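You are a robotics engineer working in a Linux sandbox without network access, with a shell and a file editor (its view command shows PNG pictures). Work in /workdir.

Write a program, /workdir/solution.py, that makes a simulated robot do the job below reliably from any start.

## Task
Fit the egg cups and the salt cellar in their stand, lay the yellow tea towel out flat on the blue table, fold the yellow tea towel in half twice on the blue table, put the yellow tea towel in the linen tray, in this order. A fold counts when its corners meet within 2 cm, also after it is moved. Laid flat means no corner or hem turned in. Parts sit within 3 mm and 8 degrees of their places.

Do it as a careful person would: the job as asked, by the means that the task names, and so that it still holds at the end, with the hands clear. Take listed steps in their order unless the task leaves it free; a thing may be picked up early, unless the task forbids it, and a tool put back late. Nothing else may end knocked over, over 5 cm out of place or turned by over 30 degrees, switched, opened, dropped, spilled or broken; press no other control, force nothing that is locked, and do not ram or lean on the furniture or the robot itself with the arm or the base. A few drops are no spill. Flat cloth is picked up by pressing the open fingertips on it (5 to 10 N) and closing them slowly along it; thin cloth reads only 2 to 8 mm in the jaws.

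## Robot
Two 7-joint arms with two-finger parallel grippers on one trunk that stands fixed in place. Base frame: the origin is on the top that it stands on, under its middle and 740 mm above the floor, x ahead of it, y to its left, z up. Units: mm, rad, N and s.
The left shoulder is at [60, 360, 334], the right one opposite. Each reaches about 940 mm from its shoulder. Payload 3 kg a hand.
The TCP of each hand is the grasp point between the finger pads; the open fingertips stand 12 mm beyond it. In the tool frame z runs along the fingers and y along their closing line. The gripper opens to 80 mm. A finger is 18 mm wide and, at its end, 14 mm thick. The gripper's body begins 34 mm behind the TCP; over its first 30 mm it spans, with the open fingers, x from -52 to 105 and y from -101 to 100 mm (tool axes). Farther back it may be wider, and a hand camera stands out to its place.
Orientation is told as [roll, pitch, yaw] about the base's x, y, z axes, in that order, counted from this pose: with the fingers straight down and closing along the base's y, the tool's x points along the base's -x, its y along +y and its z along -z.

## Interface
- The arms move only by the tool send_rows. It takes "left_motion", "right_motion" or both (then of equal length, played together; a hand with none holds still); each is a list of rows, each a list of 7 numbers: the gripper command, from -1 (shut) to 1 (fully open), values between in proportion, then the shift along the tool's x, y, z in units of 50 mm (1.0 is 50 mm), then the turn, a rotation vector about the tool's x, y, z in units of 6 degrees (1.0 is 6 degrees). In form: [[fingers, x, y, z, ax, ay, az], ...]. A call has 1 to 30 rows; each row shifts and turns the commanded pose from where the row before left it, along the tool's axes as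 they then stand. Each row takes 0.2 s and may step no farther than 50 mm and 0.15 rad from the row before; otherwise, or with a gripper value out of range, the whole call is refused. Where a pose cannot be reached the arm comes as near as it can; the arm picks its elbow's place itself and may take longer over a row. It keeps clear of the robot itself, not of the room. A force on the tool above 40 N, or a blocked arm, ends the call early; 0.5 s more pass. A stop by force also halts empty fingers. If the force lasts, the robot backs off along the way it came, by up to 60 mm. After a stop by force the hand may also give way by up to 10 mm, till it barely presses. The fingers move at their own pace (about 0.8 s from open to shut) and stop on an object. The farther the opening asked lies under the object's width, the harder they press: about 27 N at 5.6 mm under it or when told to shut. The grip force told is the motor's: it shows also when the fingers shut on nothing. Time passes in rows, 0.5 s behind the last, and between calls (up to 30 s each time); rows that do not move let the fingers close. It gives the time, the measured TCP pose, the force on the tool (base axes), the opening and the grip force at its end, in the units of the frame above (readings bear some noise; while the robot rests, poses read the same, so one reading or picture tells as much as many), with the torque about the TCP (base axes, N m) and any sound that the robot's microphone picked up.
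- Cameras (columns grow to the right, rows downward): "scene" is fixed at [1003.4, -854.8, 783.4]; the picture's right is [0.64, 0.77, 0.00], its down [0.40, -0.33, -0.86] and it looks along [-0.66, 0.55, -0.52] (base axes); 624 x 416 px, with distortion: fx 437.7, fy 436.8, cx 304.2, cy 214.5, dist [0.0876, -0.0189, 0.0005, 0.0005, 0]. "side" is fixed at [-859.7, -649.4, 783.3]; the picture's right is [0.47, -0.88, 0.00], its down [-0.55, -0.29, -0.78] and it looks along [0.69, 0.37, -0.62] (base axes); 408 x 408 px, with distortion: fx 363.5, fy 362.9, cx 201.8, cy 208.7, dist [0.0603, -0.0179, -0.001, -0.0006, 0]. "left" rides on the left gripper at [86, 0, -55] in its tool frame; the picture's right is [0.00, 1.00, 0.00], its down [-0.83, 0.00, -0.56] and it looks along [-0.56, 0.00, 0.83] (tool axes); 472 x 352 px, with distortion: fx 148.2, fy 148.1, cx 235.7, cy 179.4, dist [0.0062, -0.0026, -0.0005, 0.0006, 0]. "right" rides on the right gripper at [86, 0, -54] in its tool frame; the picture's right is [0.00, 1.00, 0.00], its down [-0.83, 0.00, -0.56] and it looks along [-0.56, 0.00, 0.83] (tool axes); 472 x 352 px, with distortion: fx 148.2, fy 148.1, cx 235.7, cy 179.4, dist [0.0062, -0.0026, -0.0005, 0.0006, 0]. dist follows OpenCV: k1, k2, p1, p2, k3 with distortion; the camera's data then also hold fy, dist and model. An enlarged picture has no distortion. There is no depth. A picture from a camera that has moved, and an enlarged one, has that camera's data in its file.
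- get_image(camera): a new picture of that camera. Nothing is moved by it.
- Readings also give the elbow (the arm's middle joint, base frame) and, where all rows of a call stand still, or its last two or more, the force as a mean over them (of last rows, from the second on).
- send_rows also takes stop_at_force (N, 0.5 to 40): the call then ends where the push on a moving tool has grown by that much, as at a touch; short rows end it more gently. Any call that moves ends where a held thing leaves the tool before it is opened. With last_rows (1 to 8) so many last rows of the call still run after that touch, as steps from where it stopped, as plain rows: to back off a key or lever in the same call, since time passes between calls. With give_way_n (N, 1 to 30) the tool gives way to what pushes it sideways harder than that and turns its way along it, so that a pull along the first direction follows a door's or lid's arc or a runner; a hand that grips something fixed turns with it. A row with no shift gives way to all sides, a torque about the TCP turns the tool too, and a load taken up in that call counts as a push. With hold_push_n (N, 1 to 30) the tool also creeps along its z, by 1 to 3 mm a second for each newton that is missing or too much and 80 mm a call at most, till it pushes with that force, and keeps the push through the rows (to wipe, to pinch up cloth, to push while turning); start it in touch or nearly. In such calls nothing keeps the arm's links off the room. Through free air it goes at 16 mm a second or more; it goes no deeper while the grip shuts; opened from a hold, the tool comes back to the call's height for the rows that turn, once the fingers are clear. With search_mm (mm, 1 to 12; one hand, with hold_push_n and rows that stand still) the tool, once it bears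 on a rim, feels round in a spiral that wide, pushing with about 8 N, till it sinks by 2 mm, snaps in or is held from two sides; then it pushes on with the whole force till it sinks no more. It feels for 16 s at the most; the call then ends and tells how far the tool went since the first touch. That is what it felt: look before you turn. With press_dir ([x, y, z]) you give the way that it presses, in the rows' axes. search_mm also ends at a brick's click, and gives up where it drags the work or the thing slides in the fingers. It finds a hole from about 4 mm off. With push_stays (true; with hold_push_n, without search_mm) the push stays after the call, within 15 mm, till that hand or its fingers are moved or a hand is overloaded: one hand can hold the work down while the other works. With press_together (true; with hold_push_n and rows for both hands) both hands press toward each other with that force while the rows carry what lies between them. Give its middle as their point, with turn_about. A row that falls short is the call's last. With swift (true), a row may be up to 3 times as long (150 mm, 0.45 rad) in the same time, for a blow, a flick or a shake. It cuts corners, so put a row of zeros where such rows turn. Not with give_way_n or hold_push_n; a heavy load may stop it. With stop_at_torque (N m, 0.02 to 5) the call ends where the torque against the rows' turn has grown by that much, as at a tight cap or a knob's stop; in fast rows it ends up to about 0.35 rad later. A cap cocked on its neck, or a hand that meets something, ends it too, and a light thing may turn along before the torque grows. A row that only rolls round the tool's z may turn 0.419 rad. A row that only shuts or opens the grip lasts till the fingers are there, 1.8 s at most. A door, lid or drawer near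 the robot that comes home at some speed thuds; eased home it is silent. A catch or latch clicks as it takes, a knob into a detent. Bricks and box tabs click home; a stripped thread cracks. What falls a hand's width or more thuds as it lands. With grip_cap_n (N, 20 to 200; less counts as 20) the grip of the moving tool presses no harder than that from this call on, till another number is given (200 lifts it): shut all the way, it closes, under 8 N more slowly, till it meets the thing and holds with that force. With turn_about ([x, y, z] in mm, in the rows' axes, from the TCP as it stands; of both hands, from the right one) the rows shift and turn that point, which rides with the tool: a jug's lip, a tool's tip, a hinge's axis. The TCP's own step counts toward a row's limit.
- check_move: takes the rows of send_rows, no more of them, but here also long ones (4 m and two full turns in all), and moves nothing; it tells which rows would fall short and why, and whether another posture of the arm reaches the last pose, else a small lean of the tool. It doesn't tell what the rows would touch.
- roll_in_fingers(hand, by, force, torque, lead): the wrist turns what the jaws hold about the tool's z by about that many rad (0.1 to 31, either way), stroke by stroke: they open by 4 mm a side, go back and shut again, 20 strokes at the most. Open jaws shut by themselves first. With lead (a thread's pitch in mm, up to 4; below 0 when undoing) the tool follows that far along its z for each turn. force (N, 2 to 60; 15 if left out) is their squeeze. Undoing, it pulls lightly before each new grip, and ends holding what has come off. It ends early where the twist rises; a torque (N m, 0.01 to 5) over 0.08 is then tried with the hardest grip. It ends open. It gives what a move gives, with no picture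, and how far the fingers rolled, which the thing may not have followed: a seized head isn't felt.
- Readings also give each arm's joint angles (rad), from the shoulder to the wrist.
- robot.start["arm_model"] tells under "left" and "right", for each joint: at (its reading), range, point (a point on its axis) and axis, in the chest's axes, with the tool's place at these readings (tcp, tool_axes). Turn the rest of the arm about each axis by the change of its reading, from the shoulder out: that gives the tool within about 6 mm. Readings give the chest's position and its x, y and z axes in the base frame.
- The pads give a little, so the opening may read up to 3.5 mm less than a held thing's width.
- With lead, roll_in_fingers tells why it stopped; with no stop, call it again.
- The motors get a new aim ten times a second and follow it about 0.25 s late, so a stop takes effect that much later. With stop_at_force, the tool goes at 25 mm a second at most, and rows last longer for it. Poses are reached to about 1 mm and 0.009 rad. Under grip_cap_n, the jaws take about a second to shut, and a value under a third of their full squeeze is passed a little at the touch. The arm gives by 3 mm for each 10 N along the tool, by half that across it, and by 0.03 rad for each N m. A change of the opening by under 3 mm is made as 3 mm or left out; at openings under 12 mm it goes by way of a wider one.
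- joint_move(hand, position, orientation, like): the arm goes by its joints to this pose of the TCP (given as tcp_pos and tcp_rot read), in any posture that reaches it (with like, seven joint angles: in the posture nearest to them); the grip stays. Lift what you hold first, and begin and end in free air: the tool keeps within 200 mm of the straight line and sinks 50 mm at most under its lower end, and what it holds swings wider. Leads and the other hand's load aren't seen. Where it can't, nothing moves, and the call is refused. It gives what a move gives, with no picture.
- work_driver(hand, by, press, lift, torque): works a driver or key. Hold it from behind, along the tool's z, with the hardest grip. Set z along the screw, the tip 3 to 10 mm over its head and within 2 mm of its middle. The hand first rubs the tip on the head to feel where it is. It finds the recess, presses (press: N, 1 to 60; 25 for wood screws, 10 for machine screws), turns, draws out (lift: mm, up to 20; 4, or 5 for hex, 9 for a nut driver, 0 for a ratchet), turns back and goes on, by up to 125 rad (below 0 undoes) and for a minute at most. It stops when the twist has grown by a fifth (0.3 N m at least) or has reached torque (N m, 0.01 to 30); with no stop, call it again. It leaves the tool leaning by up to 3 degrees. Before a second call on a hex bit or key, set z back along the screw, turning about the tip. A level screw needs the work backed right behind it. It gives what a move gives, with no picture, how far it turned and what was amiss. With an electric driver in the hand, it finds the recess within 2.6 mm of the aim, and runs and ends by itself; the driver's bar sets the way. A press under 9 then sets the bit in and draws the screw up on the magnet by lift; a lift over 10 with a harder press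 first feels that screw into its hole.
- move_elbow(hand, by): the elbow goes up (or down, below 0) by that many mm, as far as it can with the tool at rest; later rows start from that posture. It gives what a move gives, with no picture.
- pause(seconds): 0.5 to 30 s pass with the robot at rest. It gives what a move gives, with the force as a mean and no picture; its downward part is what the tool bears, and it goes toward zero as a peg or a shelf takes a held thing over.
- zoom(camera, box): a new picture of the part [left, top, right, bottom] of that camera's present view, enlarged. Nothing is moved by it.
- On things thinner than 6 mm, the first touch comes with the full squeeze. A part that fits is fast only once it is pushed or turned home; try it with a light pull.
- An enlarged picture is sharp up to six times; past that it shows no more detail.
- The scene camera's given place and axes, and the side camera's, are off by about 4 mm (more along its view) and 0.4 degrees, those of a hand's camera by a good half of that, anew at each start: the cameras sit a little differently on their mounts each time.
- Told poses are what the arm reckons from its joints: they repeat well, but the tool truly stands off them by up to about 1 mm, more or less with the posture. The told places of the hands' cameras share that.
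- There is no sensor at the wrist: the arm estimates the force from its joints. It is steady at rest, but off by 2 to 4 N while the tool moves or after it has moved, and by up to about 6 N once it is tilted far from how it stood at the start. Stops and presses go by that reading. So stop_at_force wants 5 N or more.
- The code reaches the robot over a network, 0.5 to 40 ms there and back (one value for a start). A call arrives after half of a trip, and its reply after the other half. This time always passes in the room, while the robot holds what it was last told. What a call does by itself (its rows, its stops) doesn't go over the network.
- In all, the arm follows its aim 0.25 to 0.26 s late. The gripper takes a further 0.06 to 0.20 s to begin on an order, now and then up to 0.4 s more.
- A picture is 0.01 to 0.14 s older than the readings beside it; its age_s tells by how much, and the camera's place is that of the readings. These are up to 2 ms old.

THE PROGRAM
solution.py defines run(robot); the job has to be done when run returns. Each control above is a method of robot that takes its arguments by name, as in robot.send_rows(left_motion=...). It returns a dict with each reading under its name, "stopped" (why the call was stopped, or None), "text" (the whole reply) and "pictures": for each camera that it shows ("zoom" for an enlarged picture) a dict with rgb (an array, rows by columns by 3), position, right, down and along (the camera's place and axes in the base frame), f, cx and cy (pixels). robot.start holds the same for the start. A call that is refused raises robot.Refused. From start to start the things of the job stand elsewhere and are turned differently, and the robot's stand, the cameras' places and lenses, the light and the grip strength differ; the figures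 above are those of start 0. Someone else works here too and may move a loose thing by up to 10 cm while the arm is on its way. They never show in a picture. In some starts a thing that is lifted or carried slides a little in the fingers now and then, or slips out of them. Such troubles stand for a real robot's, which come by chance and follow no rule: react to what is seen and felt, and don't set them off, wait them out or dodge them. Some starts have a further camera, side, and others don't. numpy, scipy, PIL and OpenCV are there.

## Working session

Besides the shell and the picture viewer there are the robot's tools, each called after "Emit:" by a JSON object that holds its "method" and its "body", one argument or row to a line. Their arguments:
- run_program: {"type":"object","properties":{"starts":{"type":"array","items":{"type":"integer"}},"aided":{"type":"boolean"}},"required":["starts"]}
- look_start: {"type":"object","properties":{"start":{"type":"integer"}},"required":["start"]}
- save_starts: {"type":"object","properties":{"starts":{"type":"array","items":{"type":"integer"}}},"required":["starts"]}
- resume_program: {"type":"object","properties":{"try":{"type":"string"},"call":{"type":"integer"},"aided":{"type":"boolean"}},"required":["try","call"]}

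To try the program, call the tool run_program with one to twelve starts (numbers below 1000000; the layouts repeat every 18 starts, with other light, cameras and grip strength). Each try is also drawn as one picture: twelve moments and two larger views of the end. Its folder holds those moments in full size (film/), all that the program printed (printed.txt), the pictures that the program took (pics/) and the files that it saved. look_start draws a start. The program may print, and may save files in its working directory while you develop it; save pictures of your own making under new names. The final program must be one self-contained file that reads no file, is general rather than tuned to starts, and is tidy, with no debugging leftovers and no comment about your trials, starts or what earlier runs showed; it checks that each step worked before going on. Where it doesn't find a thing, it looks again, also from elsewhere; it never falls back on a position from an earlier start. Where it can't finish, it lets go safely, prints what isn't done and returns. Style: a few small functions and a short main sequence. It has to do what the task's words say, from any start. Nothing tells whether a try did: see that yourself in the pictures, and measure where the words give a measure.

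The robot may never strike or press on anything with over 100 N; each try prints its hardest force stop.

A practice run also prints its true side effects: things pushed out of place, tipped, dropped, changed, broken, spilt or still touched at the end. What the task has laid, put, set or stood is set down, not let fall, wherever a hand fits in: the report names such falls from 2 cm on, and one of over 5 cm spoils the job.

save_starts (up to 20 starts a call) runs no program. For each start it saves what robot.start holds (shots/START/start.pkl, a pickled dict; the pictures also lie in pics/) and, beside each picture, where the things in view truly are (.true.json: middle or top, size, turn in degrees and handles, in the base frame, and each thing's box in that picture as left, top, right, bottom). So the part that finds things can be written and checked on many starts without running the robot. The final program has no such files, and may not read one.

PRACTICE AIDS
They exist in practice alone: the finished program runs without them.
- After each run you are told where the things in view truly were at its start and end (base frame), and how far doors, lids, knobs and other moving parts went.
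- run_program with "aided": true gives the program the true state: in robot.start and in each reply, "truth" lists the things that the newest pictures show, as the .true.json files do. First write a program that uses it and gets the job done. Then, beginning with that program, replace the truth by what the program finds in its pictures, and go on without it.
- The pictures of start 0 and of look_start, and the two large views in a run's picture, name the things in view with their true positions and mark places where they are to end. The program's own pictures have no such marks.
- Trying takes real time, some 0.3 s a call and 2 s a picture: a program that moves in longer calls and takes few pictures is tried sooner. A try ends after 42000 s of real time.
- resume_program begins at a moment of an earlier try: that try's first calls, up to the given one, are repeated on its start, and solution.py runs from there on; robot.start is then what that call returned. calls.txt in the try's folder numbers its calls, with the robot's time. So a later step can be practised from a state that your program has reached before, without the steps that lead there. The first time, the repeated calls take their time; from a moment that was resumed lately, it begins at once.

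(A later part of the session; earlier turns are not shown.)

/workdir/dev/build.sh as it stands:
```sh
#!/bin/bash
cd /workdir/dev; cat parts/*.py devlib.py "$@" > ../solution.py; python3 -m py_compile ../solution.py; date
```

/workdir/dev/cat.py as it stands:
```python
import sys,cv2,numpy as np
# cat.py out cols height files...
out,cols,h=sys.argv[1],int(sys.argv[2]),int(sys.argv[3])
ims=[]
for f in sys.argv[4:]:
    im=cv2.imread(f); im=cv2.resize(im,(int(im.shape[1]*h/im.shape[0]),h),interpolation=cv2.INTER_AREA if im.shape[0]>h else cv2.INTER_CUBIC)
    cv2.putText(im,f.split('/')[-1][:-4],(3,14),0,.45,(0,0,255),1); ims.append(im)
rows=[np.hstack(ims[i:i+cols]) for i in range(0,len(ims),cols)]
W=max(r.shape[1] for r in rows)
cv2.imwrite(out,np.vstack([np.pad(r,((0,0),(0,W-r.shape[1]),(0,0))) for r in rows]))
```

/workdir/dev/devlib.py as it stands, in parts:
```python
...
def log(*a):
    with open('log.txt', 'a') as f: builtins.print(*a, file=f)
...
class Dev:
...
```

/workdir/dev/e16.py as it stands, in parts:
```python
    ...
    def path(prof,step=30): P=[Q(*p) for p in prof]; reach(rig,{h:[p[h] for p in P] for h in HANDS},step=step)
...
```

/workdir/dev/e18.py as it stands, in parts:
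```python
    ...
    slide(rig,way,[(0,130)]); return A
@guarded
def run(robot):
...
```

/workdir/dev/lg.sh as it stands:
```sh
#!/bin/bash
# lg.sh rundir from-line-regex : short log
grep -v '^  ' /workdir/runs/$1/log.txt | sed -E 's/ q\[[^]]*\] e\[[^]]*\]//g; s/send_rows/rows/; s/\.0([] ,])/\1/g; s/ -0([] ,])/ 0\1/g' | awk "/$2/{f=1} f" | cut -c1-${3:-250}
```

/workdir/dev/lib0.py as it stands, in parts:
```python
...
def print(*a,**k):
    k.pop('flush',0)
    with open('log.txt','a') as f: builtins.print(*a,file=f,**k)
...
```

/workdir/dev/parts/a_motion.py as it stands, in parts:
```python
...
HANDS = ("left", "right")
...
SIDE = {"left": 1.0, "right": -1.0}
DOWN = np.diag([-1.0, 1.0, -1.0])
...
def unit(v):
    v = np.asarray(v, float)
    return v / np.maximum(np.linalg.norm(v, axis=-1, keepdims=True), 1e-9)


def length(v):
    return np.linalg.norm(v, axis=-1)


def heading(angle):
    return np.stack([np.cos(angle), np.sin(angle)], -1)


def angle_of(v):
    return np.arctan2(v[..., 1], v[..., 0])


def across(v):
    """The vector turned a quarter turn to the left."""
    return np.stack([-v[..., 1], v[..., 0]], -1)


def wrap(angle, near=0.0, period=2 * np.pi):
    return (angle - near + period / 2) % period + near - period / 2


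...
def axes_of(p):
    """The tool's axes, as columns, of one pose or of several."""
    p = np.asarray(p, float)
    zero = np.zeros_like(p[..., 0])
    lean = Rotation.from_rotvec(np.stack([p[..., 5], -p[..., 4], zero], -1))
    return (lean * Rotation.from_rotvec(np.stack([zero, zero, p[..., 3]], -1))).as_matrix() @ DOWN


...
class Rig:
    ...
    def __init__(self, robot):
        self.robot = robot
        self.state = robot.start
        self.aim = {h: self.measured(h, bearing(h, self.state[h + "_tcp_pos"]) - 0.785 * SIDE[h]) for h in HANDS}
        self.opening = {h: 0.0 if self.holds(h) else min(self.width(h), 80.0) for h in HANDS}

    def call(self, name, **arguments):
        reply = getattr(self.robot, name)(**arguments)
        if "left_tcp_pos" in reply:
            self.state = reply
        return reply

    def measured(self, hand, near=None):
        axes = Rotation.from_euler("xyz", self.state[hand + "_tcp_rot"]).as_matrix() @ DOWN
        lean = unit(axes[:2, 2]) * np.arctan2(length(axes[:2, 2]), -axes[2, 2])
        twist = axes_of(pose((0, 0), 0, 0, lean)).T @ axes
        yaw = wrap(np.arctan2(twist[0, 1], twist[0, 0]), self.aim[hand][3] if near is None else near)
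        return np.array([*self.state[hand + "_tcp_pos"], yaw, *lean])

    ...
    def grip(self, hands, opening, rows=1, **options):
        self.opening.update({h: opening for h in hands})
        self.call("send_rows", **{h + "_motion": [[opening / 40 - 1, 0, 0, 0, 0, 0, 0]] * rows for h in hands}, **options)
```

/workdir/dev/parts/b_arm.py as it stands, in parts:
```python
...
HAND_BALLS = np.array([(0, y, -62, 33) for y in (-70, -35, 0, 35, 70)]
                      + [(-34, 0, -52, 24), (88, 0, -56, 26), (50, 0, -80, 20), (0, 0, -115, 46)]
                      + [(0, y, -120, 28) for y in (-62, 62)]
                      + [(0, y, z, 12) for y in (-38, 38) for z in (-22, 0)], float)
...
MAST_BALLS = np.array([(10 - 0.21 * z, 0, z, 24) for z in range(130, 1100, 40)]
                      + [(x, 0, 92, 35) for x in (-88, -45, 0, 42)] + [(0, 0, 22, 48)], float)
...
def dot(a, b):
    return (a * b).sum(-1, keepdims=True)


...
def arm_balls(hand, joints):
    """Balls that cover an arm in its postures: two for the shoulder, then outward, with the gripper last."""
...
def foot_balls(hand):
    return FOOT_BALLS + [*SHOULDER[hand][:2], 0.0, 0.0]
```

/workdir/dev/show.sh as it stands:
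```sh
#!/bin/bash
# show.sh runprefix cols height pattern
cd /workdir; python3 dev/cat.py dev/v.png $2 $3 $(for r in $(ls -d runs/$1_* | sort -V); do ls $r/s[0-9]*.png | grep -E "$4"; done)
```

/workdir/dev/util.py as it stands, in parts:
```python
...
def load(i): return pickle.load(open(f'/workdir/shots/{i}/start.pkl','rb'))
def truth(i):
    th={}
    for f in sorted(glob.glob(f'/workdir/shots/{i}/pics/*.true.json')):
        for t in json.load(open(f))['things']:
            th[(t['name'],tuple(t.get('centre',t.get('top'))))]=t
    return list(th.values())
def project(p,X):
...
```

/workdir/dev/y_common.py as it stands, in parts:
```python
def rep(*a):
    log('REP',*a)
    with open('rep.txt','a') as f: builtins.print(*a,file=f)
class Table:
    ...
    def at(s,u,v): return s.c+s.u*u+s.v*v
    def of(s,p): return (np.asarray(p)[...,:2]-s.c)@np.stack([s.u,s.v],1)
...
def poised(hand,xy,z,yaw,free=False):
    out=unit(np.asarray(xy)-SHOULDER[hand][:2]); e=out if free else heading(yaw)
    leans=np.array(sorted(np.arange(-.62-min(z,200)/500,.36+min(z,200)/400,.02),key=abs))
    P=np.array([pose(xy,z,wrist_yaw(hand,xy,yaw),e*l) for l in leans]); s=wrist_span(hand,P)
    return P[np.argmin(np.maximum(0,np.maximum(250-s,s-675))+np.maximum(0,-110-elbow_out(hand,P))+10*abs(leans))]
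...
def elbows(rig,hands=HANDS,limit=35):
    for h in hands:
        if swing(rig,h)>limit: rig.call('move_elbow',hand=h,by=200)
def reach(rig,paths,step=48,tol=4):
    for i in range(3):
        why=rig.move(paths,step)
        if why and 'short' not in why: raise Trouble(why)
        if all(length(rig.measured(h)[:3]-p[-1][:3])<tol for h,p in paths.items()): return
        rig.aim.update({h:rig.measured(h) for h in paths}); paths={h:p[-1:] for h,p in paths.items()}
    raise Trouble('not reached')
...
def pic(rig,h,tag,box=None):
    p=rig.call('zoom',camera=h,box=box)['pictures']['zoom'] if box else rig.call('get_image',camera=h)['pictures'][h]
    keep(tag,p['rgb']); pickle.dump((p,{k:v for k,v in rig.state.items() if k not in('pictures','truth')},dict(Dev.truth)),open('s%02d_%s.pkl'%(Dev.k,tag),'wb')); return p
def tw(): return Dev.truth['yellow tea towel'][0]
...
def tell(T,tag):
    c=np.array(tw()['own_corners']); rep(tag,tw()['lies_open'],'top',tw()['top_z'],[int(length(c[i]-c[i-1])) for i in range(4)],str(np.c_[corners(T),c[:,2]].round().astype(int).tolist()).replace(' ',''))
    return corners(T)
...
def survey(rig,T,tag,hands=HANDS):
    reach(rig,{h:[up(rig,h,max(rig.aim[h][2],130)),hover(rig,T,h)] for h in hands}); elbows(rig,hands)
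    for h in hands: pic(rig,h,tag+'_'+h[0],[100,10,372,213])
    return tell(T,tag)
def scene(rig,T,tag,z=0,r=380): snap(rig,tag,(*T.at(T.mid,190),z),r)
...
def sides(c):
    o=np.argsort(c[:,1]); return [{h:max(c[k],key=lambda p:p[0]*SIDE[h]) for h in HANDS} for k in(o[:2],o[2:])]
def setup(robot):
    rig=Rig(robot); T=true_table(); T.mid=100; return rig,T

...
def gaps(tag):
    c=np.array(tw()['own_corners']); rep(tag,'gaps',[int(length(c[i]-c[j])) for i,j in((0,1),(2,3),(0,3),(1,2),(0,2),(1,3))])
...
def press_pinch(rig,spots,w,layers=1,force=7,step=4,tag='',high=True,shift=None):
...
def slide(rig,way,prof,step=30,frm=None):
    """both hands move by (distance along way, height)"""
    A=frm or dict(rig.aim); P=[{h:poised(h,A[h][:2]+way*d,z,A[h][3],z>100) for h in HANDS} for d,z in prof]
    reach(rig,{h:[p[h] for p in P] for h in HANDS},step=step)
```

View /workdir/start0/pics/000_scene.png

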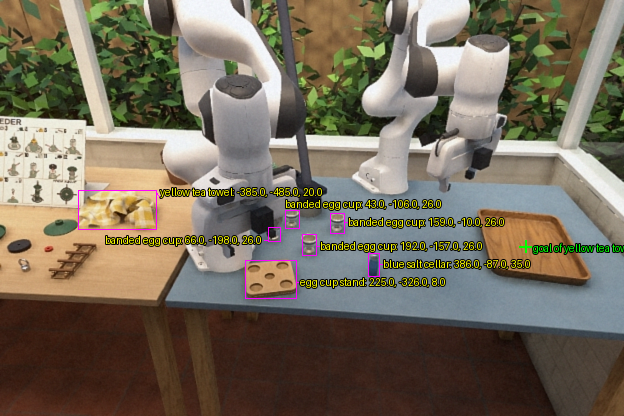

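View /workdir/dev/m_scene0.png

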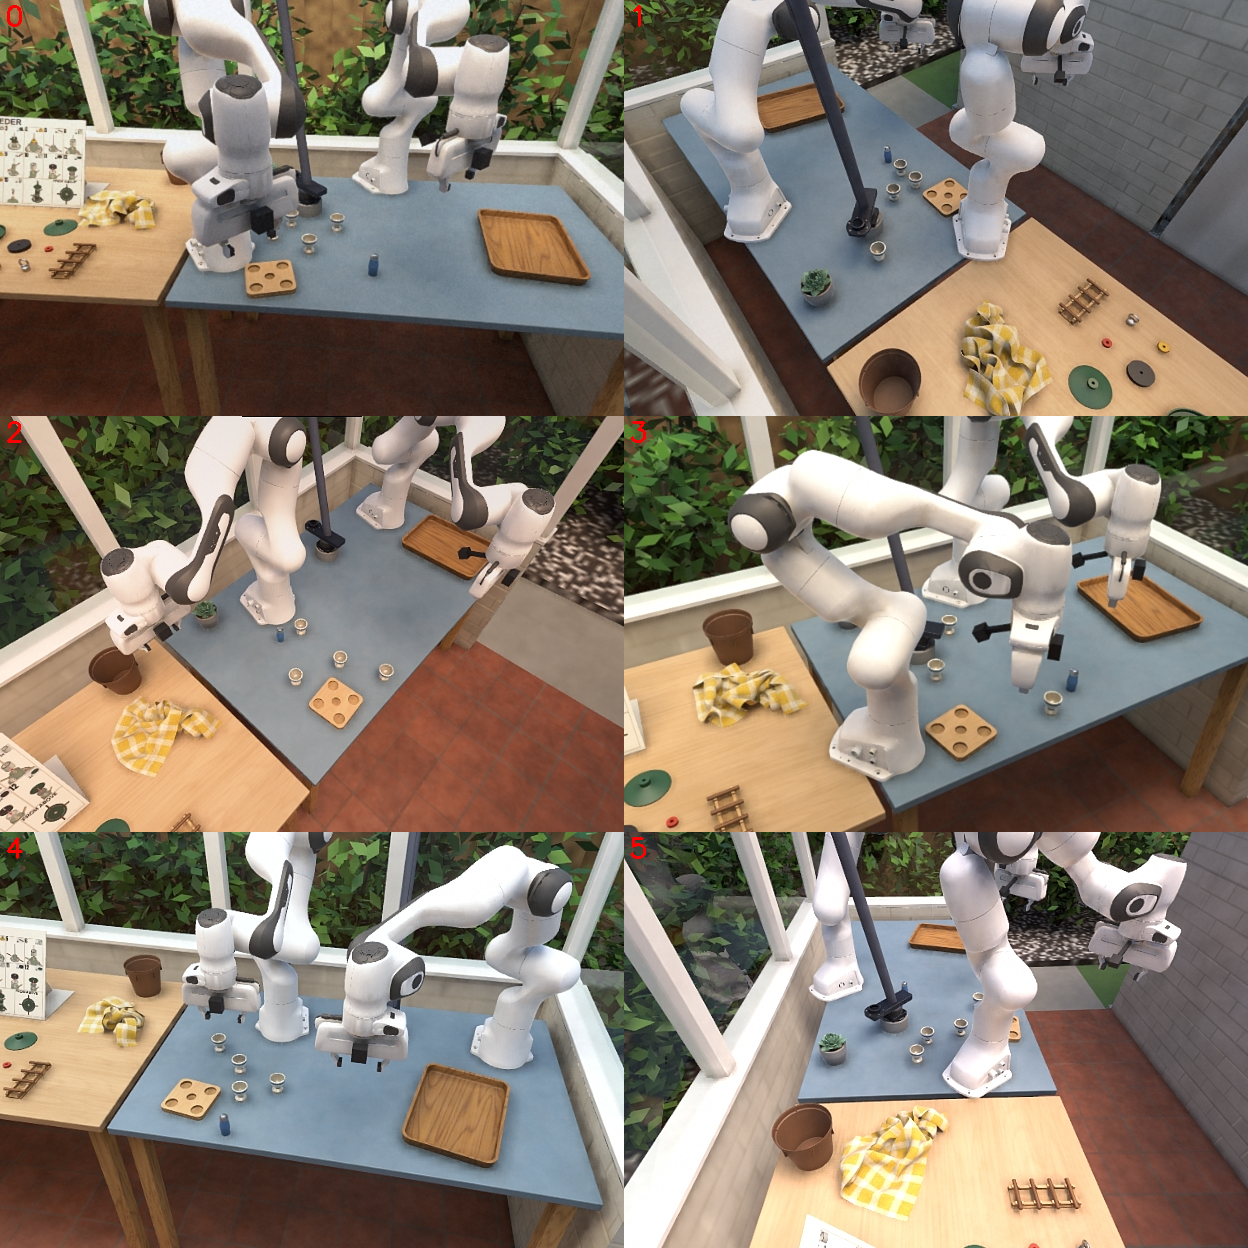

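```bash
cd /workdir/dev; cat > z_common.py <<'EOF'
def pair(T,c,span,ang,z,free=None):
    """hands span apart about c (table frame); ang 0: left at +u, pi/2: left near"""
    e=heading(T.yu+ang)
    return {h:poised(h,T.at(*c)+e*SIDE[h]*span/2,z,T.yu+ang+np.pi*(h=='left'),z>100 if free is None else free) for h in HANDS}
def follow(rig,P,step=32): reach(rig,{h:[p[h] for p in P] for h in HANDS},step=step)
def held(rig,T):
    a,b=rig.aim['left'][:2],rig.aim['right'][:2]; return T.of((a+b)/2),length(a-b),wrap(angle_of(a-b)-T.yu)
def swing_out(rig,T,leg,u,more=0):
    c,s,a=held(rig,T); goal=np.array([u,425.]); z=leg+45
    follow(rig,[pair(T,c,s+more,a,leg*.5),pair(T,c,s+more,a,z)]); elbows(rig)
    follow(rig,[pair(T,c+(goal-c)*k*k,s+more,a*(1-k),z) for k in np.linspace(0,1,7)[1:]],step=40); elbows(rig)
def lay_in(rig,T,leg,end,z0=0):
    c,s,a=held(rig,T)
    follow(rig,[pair(T,(c[0],v),s,0,z) for v,z in[(425,leg*.55+z0),(365,leg*.45+z0),(end+70,55+z0),(end+20,30+z0),(end,22+z0)]],step=28)
def lengths(rig,T,tag):
    c=np.array(tw()['own_corners']); rep(tag,'legs',[int(min(length(p-rig.aim[h][:3]) for h in HANDS)) for p in c])
def middle_lift(rig,T,c,w,layers,span,tag):
    N,F=sides(c); n,f=[T.at(*(e['left']+e['right'])/2) for e in(N,F)]; b=unit(f-n)
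    far=f-b*(11 if layers==1 else 14); near=n+b*11 if layers==1 else far-b*span
    reach(rig,{'left':[poised('left',near+T.u*110,200,angle_of(b)+.6)],'right':[poised('right',far-T.u*110,200,angle_of(-b)+.6)]} if 0 else {h:[pair(T,T.of((near+far)/2),max(length(far-near),260),a,200)[h] for a in(.4,.8,1.2,np.pi/2)] for h in HANDS})
    press_pinch(rig,{'left':(near,angle_of(b)),'right':(far,angle_of(-b))},w,layers,tag=tag)
    for h in HANDS: pic(rig,h,tag+'tent_'+h[0])
    tell(T,tag+'tent'); lengths(rig,T,tag)
def let_go(rig,T,sweep):
    A=dict(rig.aim); rig.grip(HANDS,22)
    if sweep: slide(rig,-T.v,[(50,20)],step=12)
    slide(rig,-T.v,[(0,90)]); return A
EOF
python3 - <<'EOF'
s=open('/workdir/dev/e18.py').read()
open('/workdir/dev/p_common.py','w').write(s[:s.index('@guarded')])
EOF
cat > e19.py <<'EOF'
@guarded
def run(robot):
    Dev.truth['blue table']=[{'top':[290,205,0],'yaw':-135}]
    rig,T=setup(robot); c=survey(rig,T,'flat')
    middle_lift(rig,T,c,58,1,0,'f1'); swing_out(rig,T,250,100,3); scene(rig,T,'f1hang',130,400); tell(T,'f1hang')
    lay_in(rig,T,250,115); let_go(rig,T,1); c=survey(rig,T,'f1'); gaps('f1'); scene(rig,T,'f1',0,260)
    o=np.argsort(c[:,0]); L,R=c[o[2:]].mean(0),c[o[:2]].mean(0); b=across(unit(T.at(*R)-T.at(*L))); b=T.of(T.c+b)
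    middle_lift(rig,T,np.array([L,R,L-b*250,R-b*250]),80,2,208,'f2'); swing_out(rig,T,175,-20,2); scene(rig,T,'f2hang',100,400); tell(T,'f2hang')
    lay_in(rig,T,175,190); log('RELEASE'); let_go(rig,T,0); scene(rig,T,'f2',0,260); tell(T,'f2'); gaps('f2')
    for h in HANDS: pic(rig,h,'f2_'+h[0],[136,150,336,300])
EOF
./build.sh y_common.py p_common.py z_common.py e19.py
```

```text
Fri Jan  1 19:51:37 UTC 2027
```

Emit:
{"method": "resume_program", "body": {
  "try": "016_start48",
  "call": 67,
  "aided": true
}}

```text
start 48: the program ran to its end; ended at 194 s after 48 calls; force stops 1, the hardest at 49 N; side effects: none; picture: runs/023_start48/film.png
truly, at the start (base frame, mm): egg cup stand middle [220.0, -279.0, 8.0], turned 60.0 degrees; banded egg cup middle [34.0, -93.0, 26.0], turned 39.0 degrees; banded egg cup middle [209.0, -93.0, 26.0], turned -24.0 degrees; banded egg cup middle [92.0, -166.0, 26.0], turned 179.0 degrees; banded egg cup middle [84.0, 71.0, 26.0], turned 58.0 degrees; blue salt cellar middle [267.0, -131.0, 35.0], turned 145.0 degrees; yellow tea towel middle [-384.0, -439.0, 23.0], its own corners [[-229.0, -394.0, 1.0], [-332.0, -426.0, 1.0], [-415.0, -410.0, 33.0], [-363.0, -575.0, 1.0]], 21% lying open; blue table top [290.0, 205.0, 0.0], turned -135.0 degrees; linen tray inside top [583.0, 343.0, 5.0], turned -126.0 degrees
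truly, at the end (base frame, mm): egg cup stand middle [220.0, -279.0, 8.0], turned 60.0 degrees; banded egg cup middle [34.0, -93.0, 26.0], turned 39.0 degrees; banded egg cup middle [209.0, -93.0, 26.0], turned -24.0 degrees; banded egg cup middle [92.0, -166.0, 26.0], turned 179.0 degrees; banded egg cup middle [84.0, 71.0, 26.0], turned 58.0 degrees; blue salt cellar middle [267.0, -131.0, 35.0], turned 145.0 degrees; yellow tea towel middle [455.0, 19.0, 4.0], its own corners [[442.0, -137.0, 1.0], [422.0, -117.0, 3.0], [418.0, -122.0, 1.0], [426.0, -125.0, 5.0]], 28% lying open; blue table top [290.0, 205.0, 0.0], turned -135.0 degrees; linen tray inside top [772.0, 434.0, 5.0], turned -135.0 degrees; linen tray middle [772.0, 434.0, 15.0], turned 45.0 degrees
```

```bash
cd /workdir; cat runs/023*/rep.txt; dev/show.sh 023 6 220 '.'; grep -n RELEASE -B2 -A3 runs/023*/log.txt | cut -c1-120
```

```text
flat 1.0 top 17.0 [507, 333, 513, 348] [[-161,18,4],[-156,351,1],[357,364,1],[347,16,1]]
pinch f1 z 16.6 14.9 w [2.5, 2.5] [2.5, 2.5] 49 N 
f1tent 0.9 top 59.0 [455, 347, 457, 349] [[-134,21,4],[-124,368,1],[333,364,1],[322,15,1]]
f1 legs [233, 233, 237, 235]
f1hang 0.05 top 299.0 [14, 346, 10, 345] [[274,420,43],[-72,420,44],[-81,421,40],[264,429,41]]
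f1 0.52 top 9.0 [6, 354, 8, 352] [[274,354,1],[-81,349,1],[-84,357,2],[269,355,3]]
f1 gaps [354, 352, 6, 8, 358, 349]
pinch f2 z 16.2 16.0 w [4.0, 4.7] [3.7, 4.7]
f2tent 0.38 top 77.0 [16, 270, 8, 256] [[241,351,1],[-29,353,1],[-31,361,2],[225,354,3]]
f2 legs [155, 137, 139, 139]
f2hang 0.06 top 242.0 [24, 24, 8, 14] [[-130,423,43],[-133,414,66],[-141,412,66],[-134,426,67]]
f2 0.28 top 22.0 [20, 28, 6, 9] [[-134,349,1],[-134,321,3],[-141,322,1],[-137,330,5]]
f2 gaps [28, 9, 20, 6, 28, 9]
44-REP f2hang 0.06 top 242.0 [24, 24, 8, 14] [[-130,423,43],[-133,414,66],[-141,412,66],[-134,426,67]]
45-#43 send_rows r21 t 191.4 l [483.5 130.2 23.8 -134.9 0.3 -0.3] F[3.1, -2.5, 3.0] w4.0/11.0 q[0.19,0.48,0.24,2.4,-0.41
46:RELEASE
47-#44 send_rows r7 t 192.9 l [483.6 129.9 21.7 -134.9 -0.1 0.1] F[0.9, -1.4, 0.8] w21.7/0.1 q[0.19,0.49,0.24,2.4,-0.41,
48-#45 send_rows r4 t 194.1 l [483.3 130.2 89.9 -134.9 -0.1 0.1] F[3.1, 0.5, -1.8] w22.0/0.0 q[0.08,0.3,0.38,2.45,-0.27,
49-TOWEL f2 [[442, -137, 1], [422, -117, 3], [418, -122, 1], [426, -125, 5]] 0.28 22.0 {}
```

View /workdir/dev/v.png

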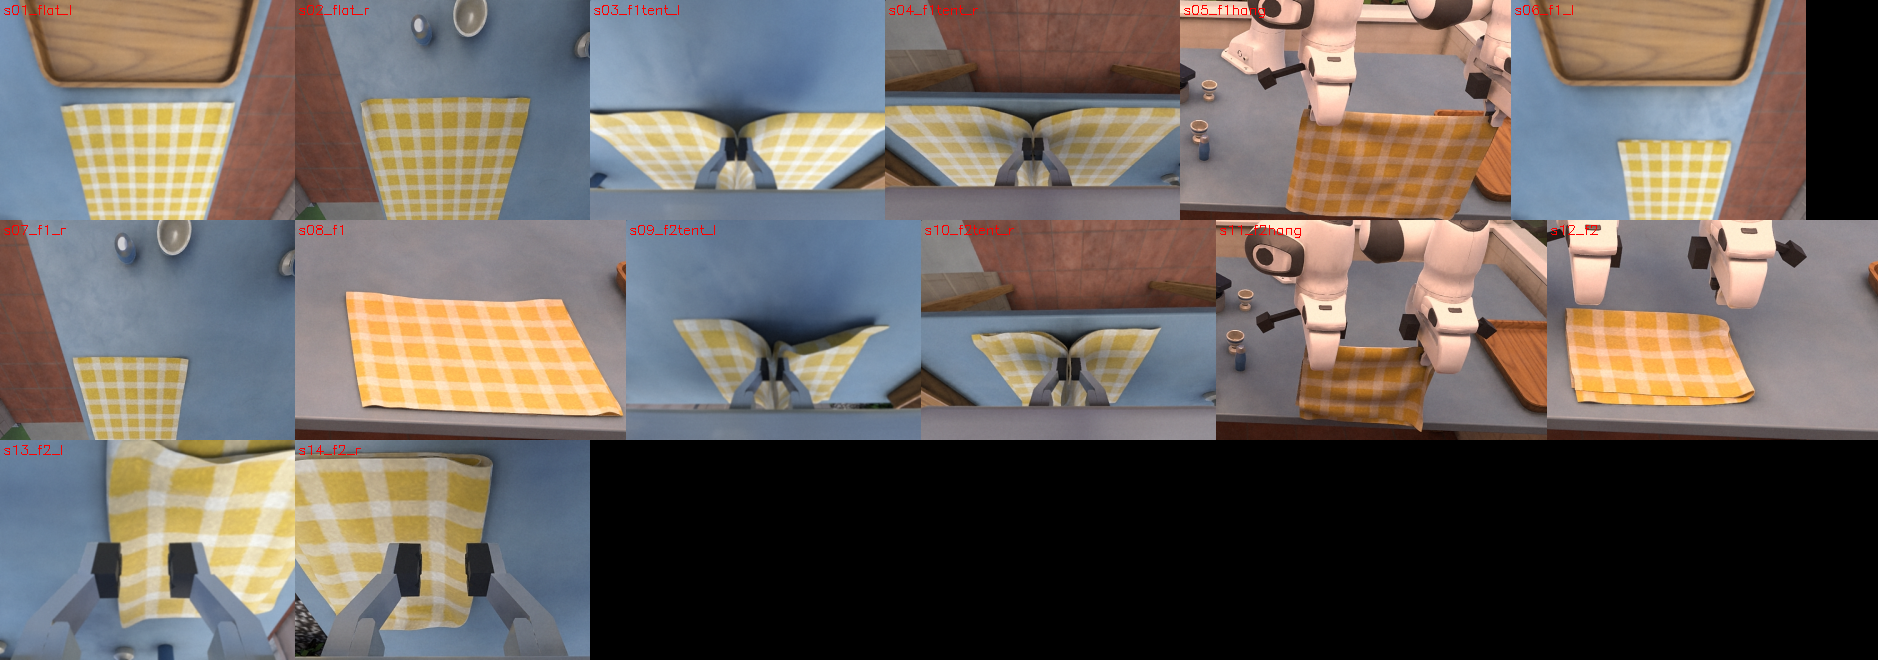

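```bash
cd /workdir/dev; cat > t_col.py <<'EOF'
import sys; sys.path.insert(0,'.')
from util import *
np.set_printoptions(precision=2,suppress=True,linewidth=200)
s=load(0); print(s.keys()); print({k:(v if k!='rgb' else v.shape) for k,v in s['pictures']['left'].items()})
rows=[]
for i in range(18):
    s=load(i); th=truth(i); t=[x for x in th if x['name']=='blue table'][0]
    u=-np.array([np.cos(np.radians(t['yaw'])),np.sin(np.radians(t['yaw']))]); v=np.array([u[1],-u[0]]); c=np.array(t['top'][:2])
    out=[]; ims=[]
    for cam in('scene','side','left','right'):
        if cam not in s['pictures']: ims.append(np.zeros((110,200,3),np.uint8)); continue
        p=s['pictures'][cam]; U,V=np.meshgrid(np.arange(1000,-1000,-10.),np.arange(550,-550,-10.))
        X=c+U[...,None]*u+V[...,None]*v; uv=np.nan_to_num(project(p,np.dstack([X,0*U])),nan=-99).astype(np.float32)
        im=cv2.remap(p['rgb'],uv[...,0],uv[...,1],cv2.INTER_LINEAR); ims.append(im[::-1,::-1])
        m=(abs(U)<600)&(abs(V)<350)&(im.sum(-1)>30)
        if m.sum()>300:
            f=np.log(im[m]+4.); c1=f[:,0]-f[:,2]; c2=2*f[:,1]-f[:,0]-f[:,2]; k=c1<np.percentile(c1,50); out.append('%s %.2f %.2f'%(cam[:2],np.median(c1[k]),np.median(c2[k])))
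    print(i,*out,np.array(s['left_tcp_pos']).astype(int),np.array(s['right_tcp_pos']).astype(int),np.array(s['left_tcp_rot'])[2],np.array(s['right_tcp_rot'])[2],sep=' | '); rows.append(np.hstack(ims))
cv2.imwrite('v.png',np.hstack([np.vstack(rows[:9]),np.vstack(rows[9:])])[:,:,::-1])
EOF
python3 t_col.py
```

```text
dict_keys(['stopped', 'text', 't', 'left_tcp_pos', 'left_tcp_rot', 'left_wrist_force', 'left_wrist_torque', 'left_width', 'left_grip_force', 'left_joint angles', 'left_elbow', 'right_tcp_pos', 'right_tcp_rot', 'right_wrist_force', 'right_wrist_torque', 'right_width', 'right_grip_force', 'right_joint angles', 'right_elbow', 'chest position', 'chest axes', 'pictures', 'arm_model'])
{'position': array([472.5, -42.9, 403. ]), 'right': array([-0.,  1., -0.]), 'down': array([0.83, 0.  , 0.56]), 'along': array([ 0.56, -0.  , -0.83]), 'f': 148.2, 'cx': 235.7, 'cy': 179.4, 'fy': 148.1, 'dist': array([ 0.01, -0.  , -0.  ,  0.  ,  0.  ]), 'model': 'radial', 'age_s': 0.049, 'rgb': (352, 472, 3)}
0 | sc -0.18 0.04 | si -0.12 0.02 | le -0.16 0.06 | ri -0.13 0.03 | [557 -42 348] | [ 439 -508  329] | 0.003 | 0.0
1 | sc -0.21 0.03 | si -0.27 0.04 | le -0.27 0.04 | ri -0.19 0.01 | [669 -50 252] | [ 406 -540  302] | 0.0 | 0.0
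2 | sc -0.08 0.01 | si -0.10 0.02 | le -0.11 0.04 | ri -0.11 0.03 | [624 -46 305] | [  68 -780  282] | 0.0 | 0.0
3 | sc -0.14 0.06 | si -0.14 0.02 | le -0.06 0.04 | ri -0.12 0.05 | [484  -8 312] | [ 344 -381  342] | 0.0 | 0.005
4 | sc -0.27 0.05 | si -0.22 0.00 | le -0.17 0.01 | ri -0.21 0.01 | [556 -62 306] | [ 385 -438  269] | 0.0 | -0.002
5 | sc -0.21 -0.01 | si -0.22 -0.02 | le -0.19 -0.02 | ri -0.23 -0.01 | [551 -98 303] | [ 379 -555  273] | 0.002 | -0.002
6 | sc -0.17 0.04 | si -0.19 0.02 | le -0.12 0.02 | ri -0.24 0.03 | [587 -74 311] | [ 364 -497  320] | 0.0 | 0.0
7 | sc -0.16 -0.00 | si -0.14 0.00 | le -0.14 0.00 | ri -0.14 0.00 | [553 -56 348] | [ 409 -532  273] | 0.002 | 0.0
8 | sc -0.24 0.02 | si -0.15 0.01 | le -0.11 -0.01 | ri -0.25 0.03 | [483 -32 275] | [ 414 -528  277] | 0.0 | -0.002
9 | sc -0.17 0.01 | si -0.25 0.03 | le -0.15 -0.01 | ri -0.27 0.01 | [582 -28 253] | [ 447 -517  302] | 0.002 | 0.0
10 | sc -0.23 0.00 | si -0.31 0.03 | le -0.28 -0.01 | ri -0.27 0.00 | [586 -14 301] | [ 420 -484  303] | 0.0 | 0.0
11 | sc -0.14 0.04 | si -0.19 0.06 | le -0.11 0.03 | ri -0.13 0.05 | [485 -10 315] | [  68 -779  278] | 0.0 | 0.0
12 | sc -0.17 0.05 | si -0.13 0.05 | le -0.11 0.03 | ri -0.19 0.05 | [583 -66 265] | [ 432 -514  242] | 0.002 | 0.0
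13 | sc -0.41 0.01 | si -0.33 0.01 | le -0.43 0.03 | ri -0.33 -0.00 | [517 -90 255] | [  68 -779  290] | 0.0 | -0.002
14 | sc -0.22 -0.00 | si -0.24 -0.02 | le -0.26 -0.02 | ri -0.20 -0.02 | [518 -60 262] | [ 418 -443  287] | 0.0 | 0.002
15 | sc -0.16 0.03 | si -0.22 0.05 | le -0.09 0.02 | ri -0.19 0.05 | [625   0 339] | [ 429 -512  311] | 0.002 | 0.0
16 | sc -0.19 0.05 | si -0.23 0.08 | le -0.19 0.04 | ri -0.14 0.05 | [574   0 290] | [  68 -779  240] | 0.0 | -0.002
17 | sc -0.29 0.02 | si -0.36 0.04 | le -0.26 0.00 | ri -0.32 0.01 | [566 -91 289] | [ 425 -543  348] | 0.0 | 0.002
```

View /workdir/dev/v.png

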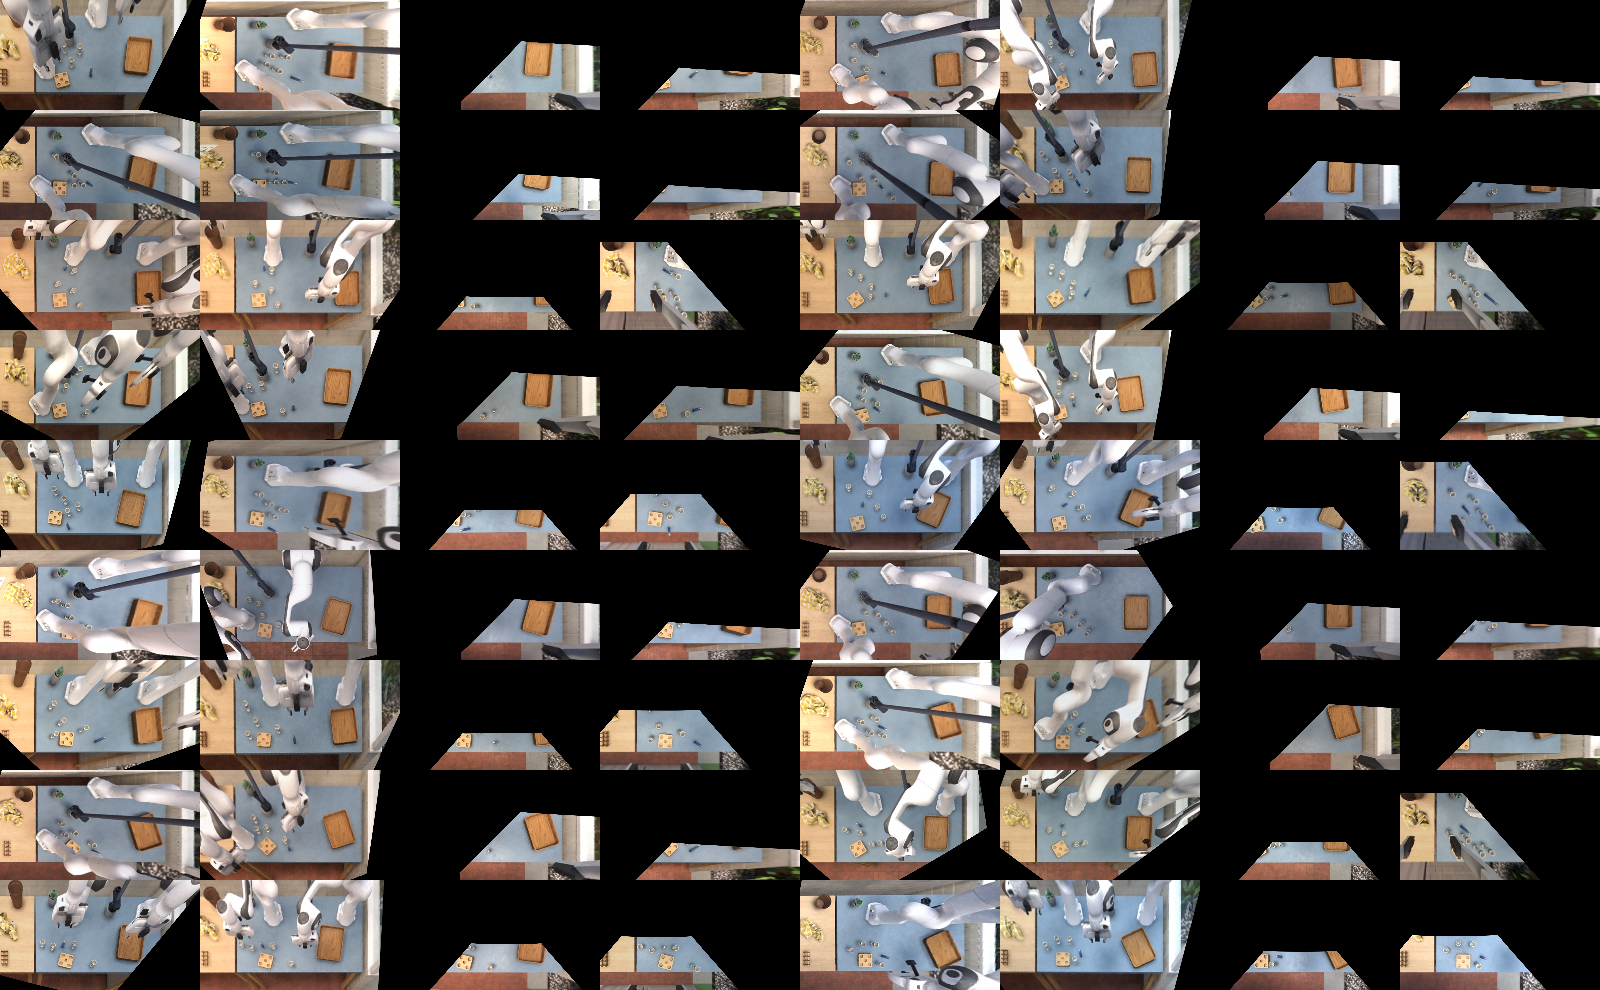

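```bash
cd /workdir/dev; cat > parts/c_vision.py <<'EOF'


# ---------------------------------------------------------------- pictures

def lifted(xy, z=0.0):
    xy = np.asarray(xy, float)
    return np.concatenate([xy, np.broadcast_to(np.asarray(z, float)[..., None], xy[..., :1].shape)], -1)


class View:
    """A picture, as brightness, warmth (red over blue) and yellowness (green over the two), all logarithmic."""

    def __init__(self, picture, state, hand=None):
        self.position = np.array(picture["position"], float)
        self.axes = np.array([picture[key] for key in ("right", "down", "along")], float)
        self.matrix = np.array([picture["f"], picture.get("fy", picture["f"]), picture["cx"], picture["cy"]])
        self.dist = np.array(picture.get("dist", np.zeros(5)), float)
        red, green, blue = np.moveaxis(np.log(picture["rgb"] + np.float32(6)), -1, 0)
        self.colour = np.dstack([(red + green + blue) / 3, red - blue, 2 * green - red - blue]).astype(np.float32)
        self.size = np.array(red.shape[::-1])
        self.clear = self.unhidden(state, hand)

    def pixels(self, points):
        local = (np.asarray(points, float) - self.position) @ self.axes.T
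        flat = local[..., :2] / np.maximum(local[..., 2:], 1e-3)
        r2 = np.minimum(dot(flat, flat), 6.0)
        return flat * (1 + self.dist[0] * r2 + self.dist[1] * r2 ** 2) * self.matrix[:2] + self.matrix[2:]

    def unhidden(self, state, hand):
        """Which pixels show neither the arms nor the mast."""
        balls = [arm_balls(h, state[h + "_joint angles"])[:-len(HAND_BALLS) - 2 if h == hand else None] for h in HANDS]
        balls = np.vstack(balls + [MAST_BALLS] + [foot_balls(h) for h in HANDS])
        grid = np.dstack(np.meshgrid(*[np.arange(0, n, 4.0) + 1.5 for n in self.size]))
        rays = unit(lifted((grid - self.matrix[2:]) / self.matrix[:2], 1.0) @ self.axes)
        way = balls[:, :3] - self.position
        hidden = (rays @ way.T > np.sqrt(np.maximum(length(way) ** 2 - balls[:, 3] ** 2, 1.0))).any(-1)
        if hand:
            x, y, z = np.moveaxis(rays @ Rotation.from_euler("xyz", state[hand + "_tcp_rot"]).as_matrix() @ DOWN, -1, 0)
            hidden |= (-x > 1.05 * z) & (abs(y) < -0.8 * x) | (-x > 2.0 * z)
        return cv2.resize((~hidden).astype(np.float32), tuple(self.size), interpolation=cv2.INTER_LINEAR)

    def sample(self, points):
        """The colours at a grid of points, and which of them can be seen."""
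        at = np.clip(self.pixels(points), -9, 9999).astype(np.float32)
        return (cv2.remap(self.colour, at, None, cv2.INTER_LINEAR, borderMode=cv2.BORDER_REPLICATE),
                cv2.remap(self.clear, at, None, cv2.INTER_LINEAR) > 0.95)


def look(rig, hand, points=None):
    """A picture by a hand's camera, enlarged to the given points."""
    if hand not in rig.lens or points is None:
        rig.lens[hand] = rig.call("get_image", camera=hand)["pictures"][hand]
    if points is None:
        return View(rig.lens[hand], rig.state, hand)
    lens = rig.lens[hand]
    size = np.array(lens["rgb"].shape[1::-1], float)
    local = (np.asarray(points, float) - rig.measured(hand)[:3]) @ axes_of(rig.measured(hand)) - CAMERA_PLACE
    local = local @ CAMERA_AXES.T
    at = np.clip(local[:, :2] / np.maximum(local[:, 2:], 1.0) * lens["f"] + [lens["cx"], lens["cy"]], 0, size)
    half = size * max(np.ptp(at, axis=0) / size) / 2 + size / 100
    half = np.clip(half, size / 12, size / 2)
    middle = np.clip((at.min(0) + at.max(0)) / 2, half, size - half)
    box = np.r_[middle - half, middle + half].round().tolist()
    return View(rig.call("zoom", camera=hand, box=box)["pictures"]["zoom"], rig.state, hand)


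CAMERA_PLACE = np.array([86.0, 0.0, -55.0])
CAMERA_AXES = np.array([[0.0, 1.0, 0.0], [-0.83, 0.0, -0.56], [-0.56, 0.0, 0.83]])
EOF
python3 - <<'EOF'
s=open('/workdir/dev/parts/a_motion.py').read()
s=s.replace("""        self.state = robot.start
""","""        self.state = robot.start
        self.lens = {h: p for h, p in robot.start["pictures"].items() if h in HANDS}
""")
open('/workdir/dev/parts/a_motion.py','w').write(s)
EOF
cat > ld.py <<'EOF'
import glob,pickle,json,sys
for _f in sorted(glob.glob('/workdir/dev/parts/*.py')): exec(compile(open(_f).read(),_f,'exec'))
np.set_printoptions(precision=2,suppress=True,linewidth=200)
def tile(ims,cols,out='/workdir/dev/v.png'):
    H=max(i.shape[0] for i in ims); W=max(i.shape[1] for i in ims); ims=[np.pad(i if i.ndim==3 else np.dstack([i]*3),((0,H-i.shape[0]+2),(0,W-i.shape[1]+2),(0,0))) for i in ims]
    ims+=[ims[0]*0]*(-len(ims)%cols); cv2.imwrite(out,np.vstack([np.hstack(ims[i:i+cols]) for i in range(0,len(ims),cols)])[:,:,::-1].astype(np.uint8))
def rgb_of(c):
    l,w,y=np.moveaxis(c,-1,0); g=l+y/3; r=l-y/6+w/2; b=l-y/6-w/2
    return np.clip(np.exp(np.dstack([r,g,b]))-6,0,255).astype(np.uint8)
EOF
cat > t_v.py <<'EOF'
exec(open('/workdir/dev/ld.py').read())
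fs=sorted(glob.glob('/workdir/runs/01[56]_*/s*_[lr].pkl')); print(len(fs)); seen=set(); ims=[]
for f in fs:
    key=(f.split('start')[1].split('/')[0],f[-5])
    if key in seen: continue
    seen.add(key); p,st,tr=pickle.load(open(f,'rb')); h='left' if f[-5]=='l' else 'right'; V=View(p,st,h)
    c=cv2.GaussianBlur(V.colour,(0,0),1).reshape(-1,3); _,lab,cen=cv2.kmeans(c*np.float32([.5,1,1]),6,None,(3,30,.001),3,cv2.KMEANS_PP_CENTERS)
    print(key,f.split('/')[-1],*[(cen[i]*[2,1,1]) for i in np.argsort(cen[:,1])])
    ims+=[cv2.resize(x,None,fx=.4,fy=.4,interpolation=cv2.INTER_AREA) for x in(p['rgb'],np.clip(128+V.colour[...,1]*250,0,255).astype(np.uint8))]
tile(ims,8)
EOF
python3 t_v.py
```

```text
22
('2', 'l') s04_diag_l.pkl [ 4.9  -0.11  0.04] [ 3.7  -0.02 -0.06] [ 4.73  0.1  -0.05] [5.11 0.39 0.13] [ 4.43  0.71 -0.21] [4.97 0.93 0.52]
('20', 'l') s04_diag_l.pkl [ 5.08 -0.12  0.05] [ 3.85 -0.04 -0.05] [ 4.76  0.05 -0.03] [5.22 0.36 0.12] [ 4.26  0.62 -0.23] [5.12 0.87 0.48]
('38', 'l') s04_diag_l.pkl [ 5.05 -0.27 -0.01] [ 3.83 -0.24 -0.14] [ 4.82 -0.15 -0.13] [5.13 0.22 0.04] [ 4.38  0.45 -0.3 ] [5.04 0.74 0.4 ]
('56', 'l') s04_diag_l.pkl [ 5.06 -0.06 -0.03] [ 3.89  0.04 -0.14] [ 4.9   0.15 -0.11] [5.23 0.39 0.05] [ 4.6   0.74 -0.28] [5.09 0.87 0.4 ]
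('2', 'r') s07_flat0_r.pkl [ 5.14 -0.07  0.02] [ 4.4   0.15 -0.05] [4.43 0.31 0.63] [5.29 0.34 0.15] [ 4.63  0.7  -0.24] [5.16 0.95 0.56]
('48', 'l') s04_diag_l.pkl [ 5.06 -0.32  0.01] [ 4.71  0.03 -0.08] [5.35 0.24 0.14] [ 4.63  0.51 -0.24] [4.88 0.53 0.06] [5.14 0.76 0.51]
('48', 'r') s07_flat0_r.pkl [ 4.88 -0.28  0.  ] [ 4.63  0.05 -0.04] [4.24 0.11 0.61] [5.18 0.27 0.13] [ 4.49  0.56 -0.26] [4.95 0.81 0.51]
('66', 'l') s04_diag_l.pkl [ 5.17 -0.14  0.01] [ 4.68  0.19 -0.08] [5.36 0.33 0.15] [5.07 0.65 0.06] [ 4.7   0.65 -0.25] [4.77 0.96 0.35]
('66', 'r') s07_flat0_r.pkl [ 5.13 -0.12  0.01] [ 4.11  0.12 -0.03] [5.09 0.23 0.03] [4.56 0.28 0.63] [ 4.71  0.67 -0.25] [5.13 0.75 0.4 ]
```

View /workdir/dev/v.png

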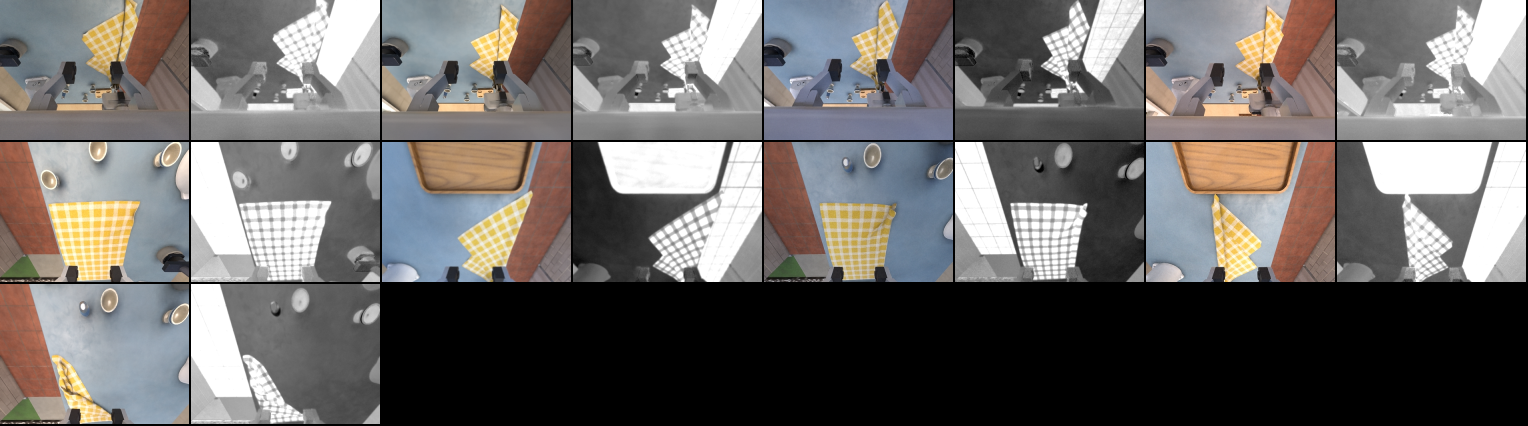

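```bash
cd /workdir; dev/lg.sh 023_start48 '^#' 330 | sed -n '9,16p;31,35p'; grep -h '^nip\|^span\|^first' runs/01[56]_*/rep.txt | cut -c1-70 | column -c 220
```

```text
#10 rows r6 t 142.2 l [375.6 251.7 15.1 -43.7 -0.3 0.3] F[1.5, 0.5, 0.9] w49.0/0 r [607.1 32.4 13.4 136.3 0.5 -0.6] F[-0.9, -1.6, -0.8] w45.9/0.1 stopped in row 7 (left hand): the force on the tool passed its limit at 49 N (the readings
#11 rows r4 t 143.6 l [375.7 251.5 14.9 -43.7 -0.5 0.3] F[0.9, -1.1, 0] w2.5/29.8 r [607 32.8 14.2 136.3 0.5 -0.7] F[-1.2, -0.6, -1.7] w2.5/29 
#12 rows r2 t 144.5 l [375.7 251.5 14.9 -43.7 -0.5 0.3] F[0.9, -0.9, 0] w2.5/29.1 r [607 32.8 14.3 136.3 0.5 -0.6] F[-1.2, -0.6, -1.6] w2.5/28.5 
#13 rows r4 t 145.7 l [375.9 251.5 55 -43.8 -0.5 0.3] F[2.3, 0.1, -1.1] w2.5/28.8 r [606.7 32.5 54.2 136.3 0.5 -0.7] F[-0.4, -1.4, -1.8] w2.5/28.9 
REP pinch f1 z 16.6 14.9 w [2.5, 2.5] [2.5, 2.5] 49 N 
REP f1tent 0.9 top 59 [455, 347, 457, 349] [[-134,21,4],[-124,368,1],[333,364,1],[322,15,1]]
REP f1 legs [233, 233, 237, 235]
#16 rows r9 t 148.3 l [374.5 252.9 293.6 -43.5 -4.2 1.4] F[0.9, -1.2, -1.4] w2.5/29 r [608 31.2 293.8 136.3 0.2 0] F[0.5, 0.3, -2.4] w2.5/29 
#31 rows r1 t 168.9 l [450.7 179.3 45.3 -45.4 -0.5 0.3] F[1.4, -0.3, 0.2] w80.0/0 r [597.6 31.7 46.4 134.8 0.3 -0.5] F[1.4, -0.3, -1.8] w79.7/0 
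#32 rows r2 t 170.4 l [451.3 178.7 14.9 -45.4 -0.5 0.3] F[1, -0.7, 1.2] w80.0/0 r [597.6 31.9 16.6 134.9 0.3 -0.5] F[-0.7, -1.5, 0.1] w79.7/0.1 
#33 rows r29 t 178 l [451.9 178 14.7 -45.5 -0.4 0.4] F[1.3, -0.3, 0.6] w14.6/0.3 r [598.8 32.3 14.5 134.5 0.7 -0.3] F[-0.5, 0.1, 0.4] w16.1/9.9 stopped in row 20 (left hand): the held thing left the tool; the commanded pose is now the
#34 rows r5 t 179.2 l [451.9 178 16.3 -45.5 -0.3 0.4] F[1.4, -0.4, 0.2] w4.0/10.7 r [598.6 32.4 16.1 134.5 0.6 -0.3] F[-1.6, 0.3, 1.4] w4.7/7.1 
#35 rows r3 t 180.2 l [451.9 178 16.3 -45.5 -0.3 0.4] F[1.6, -0.5, 0.2] w4.0/11.3 r [598.6 32.4 16.1 134.5 0.6 -0.3] F[-1.6, 0.3, 1.3] w4.7/6.5 bash: column: command not found
```

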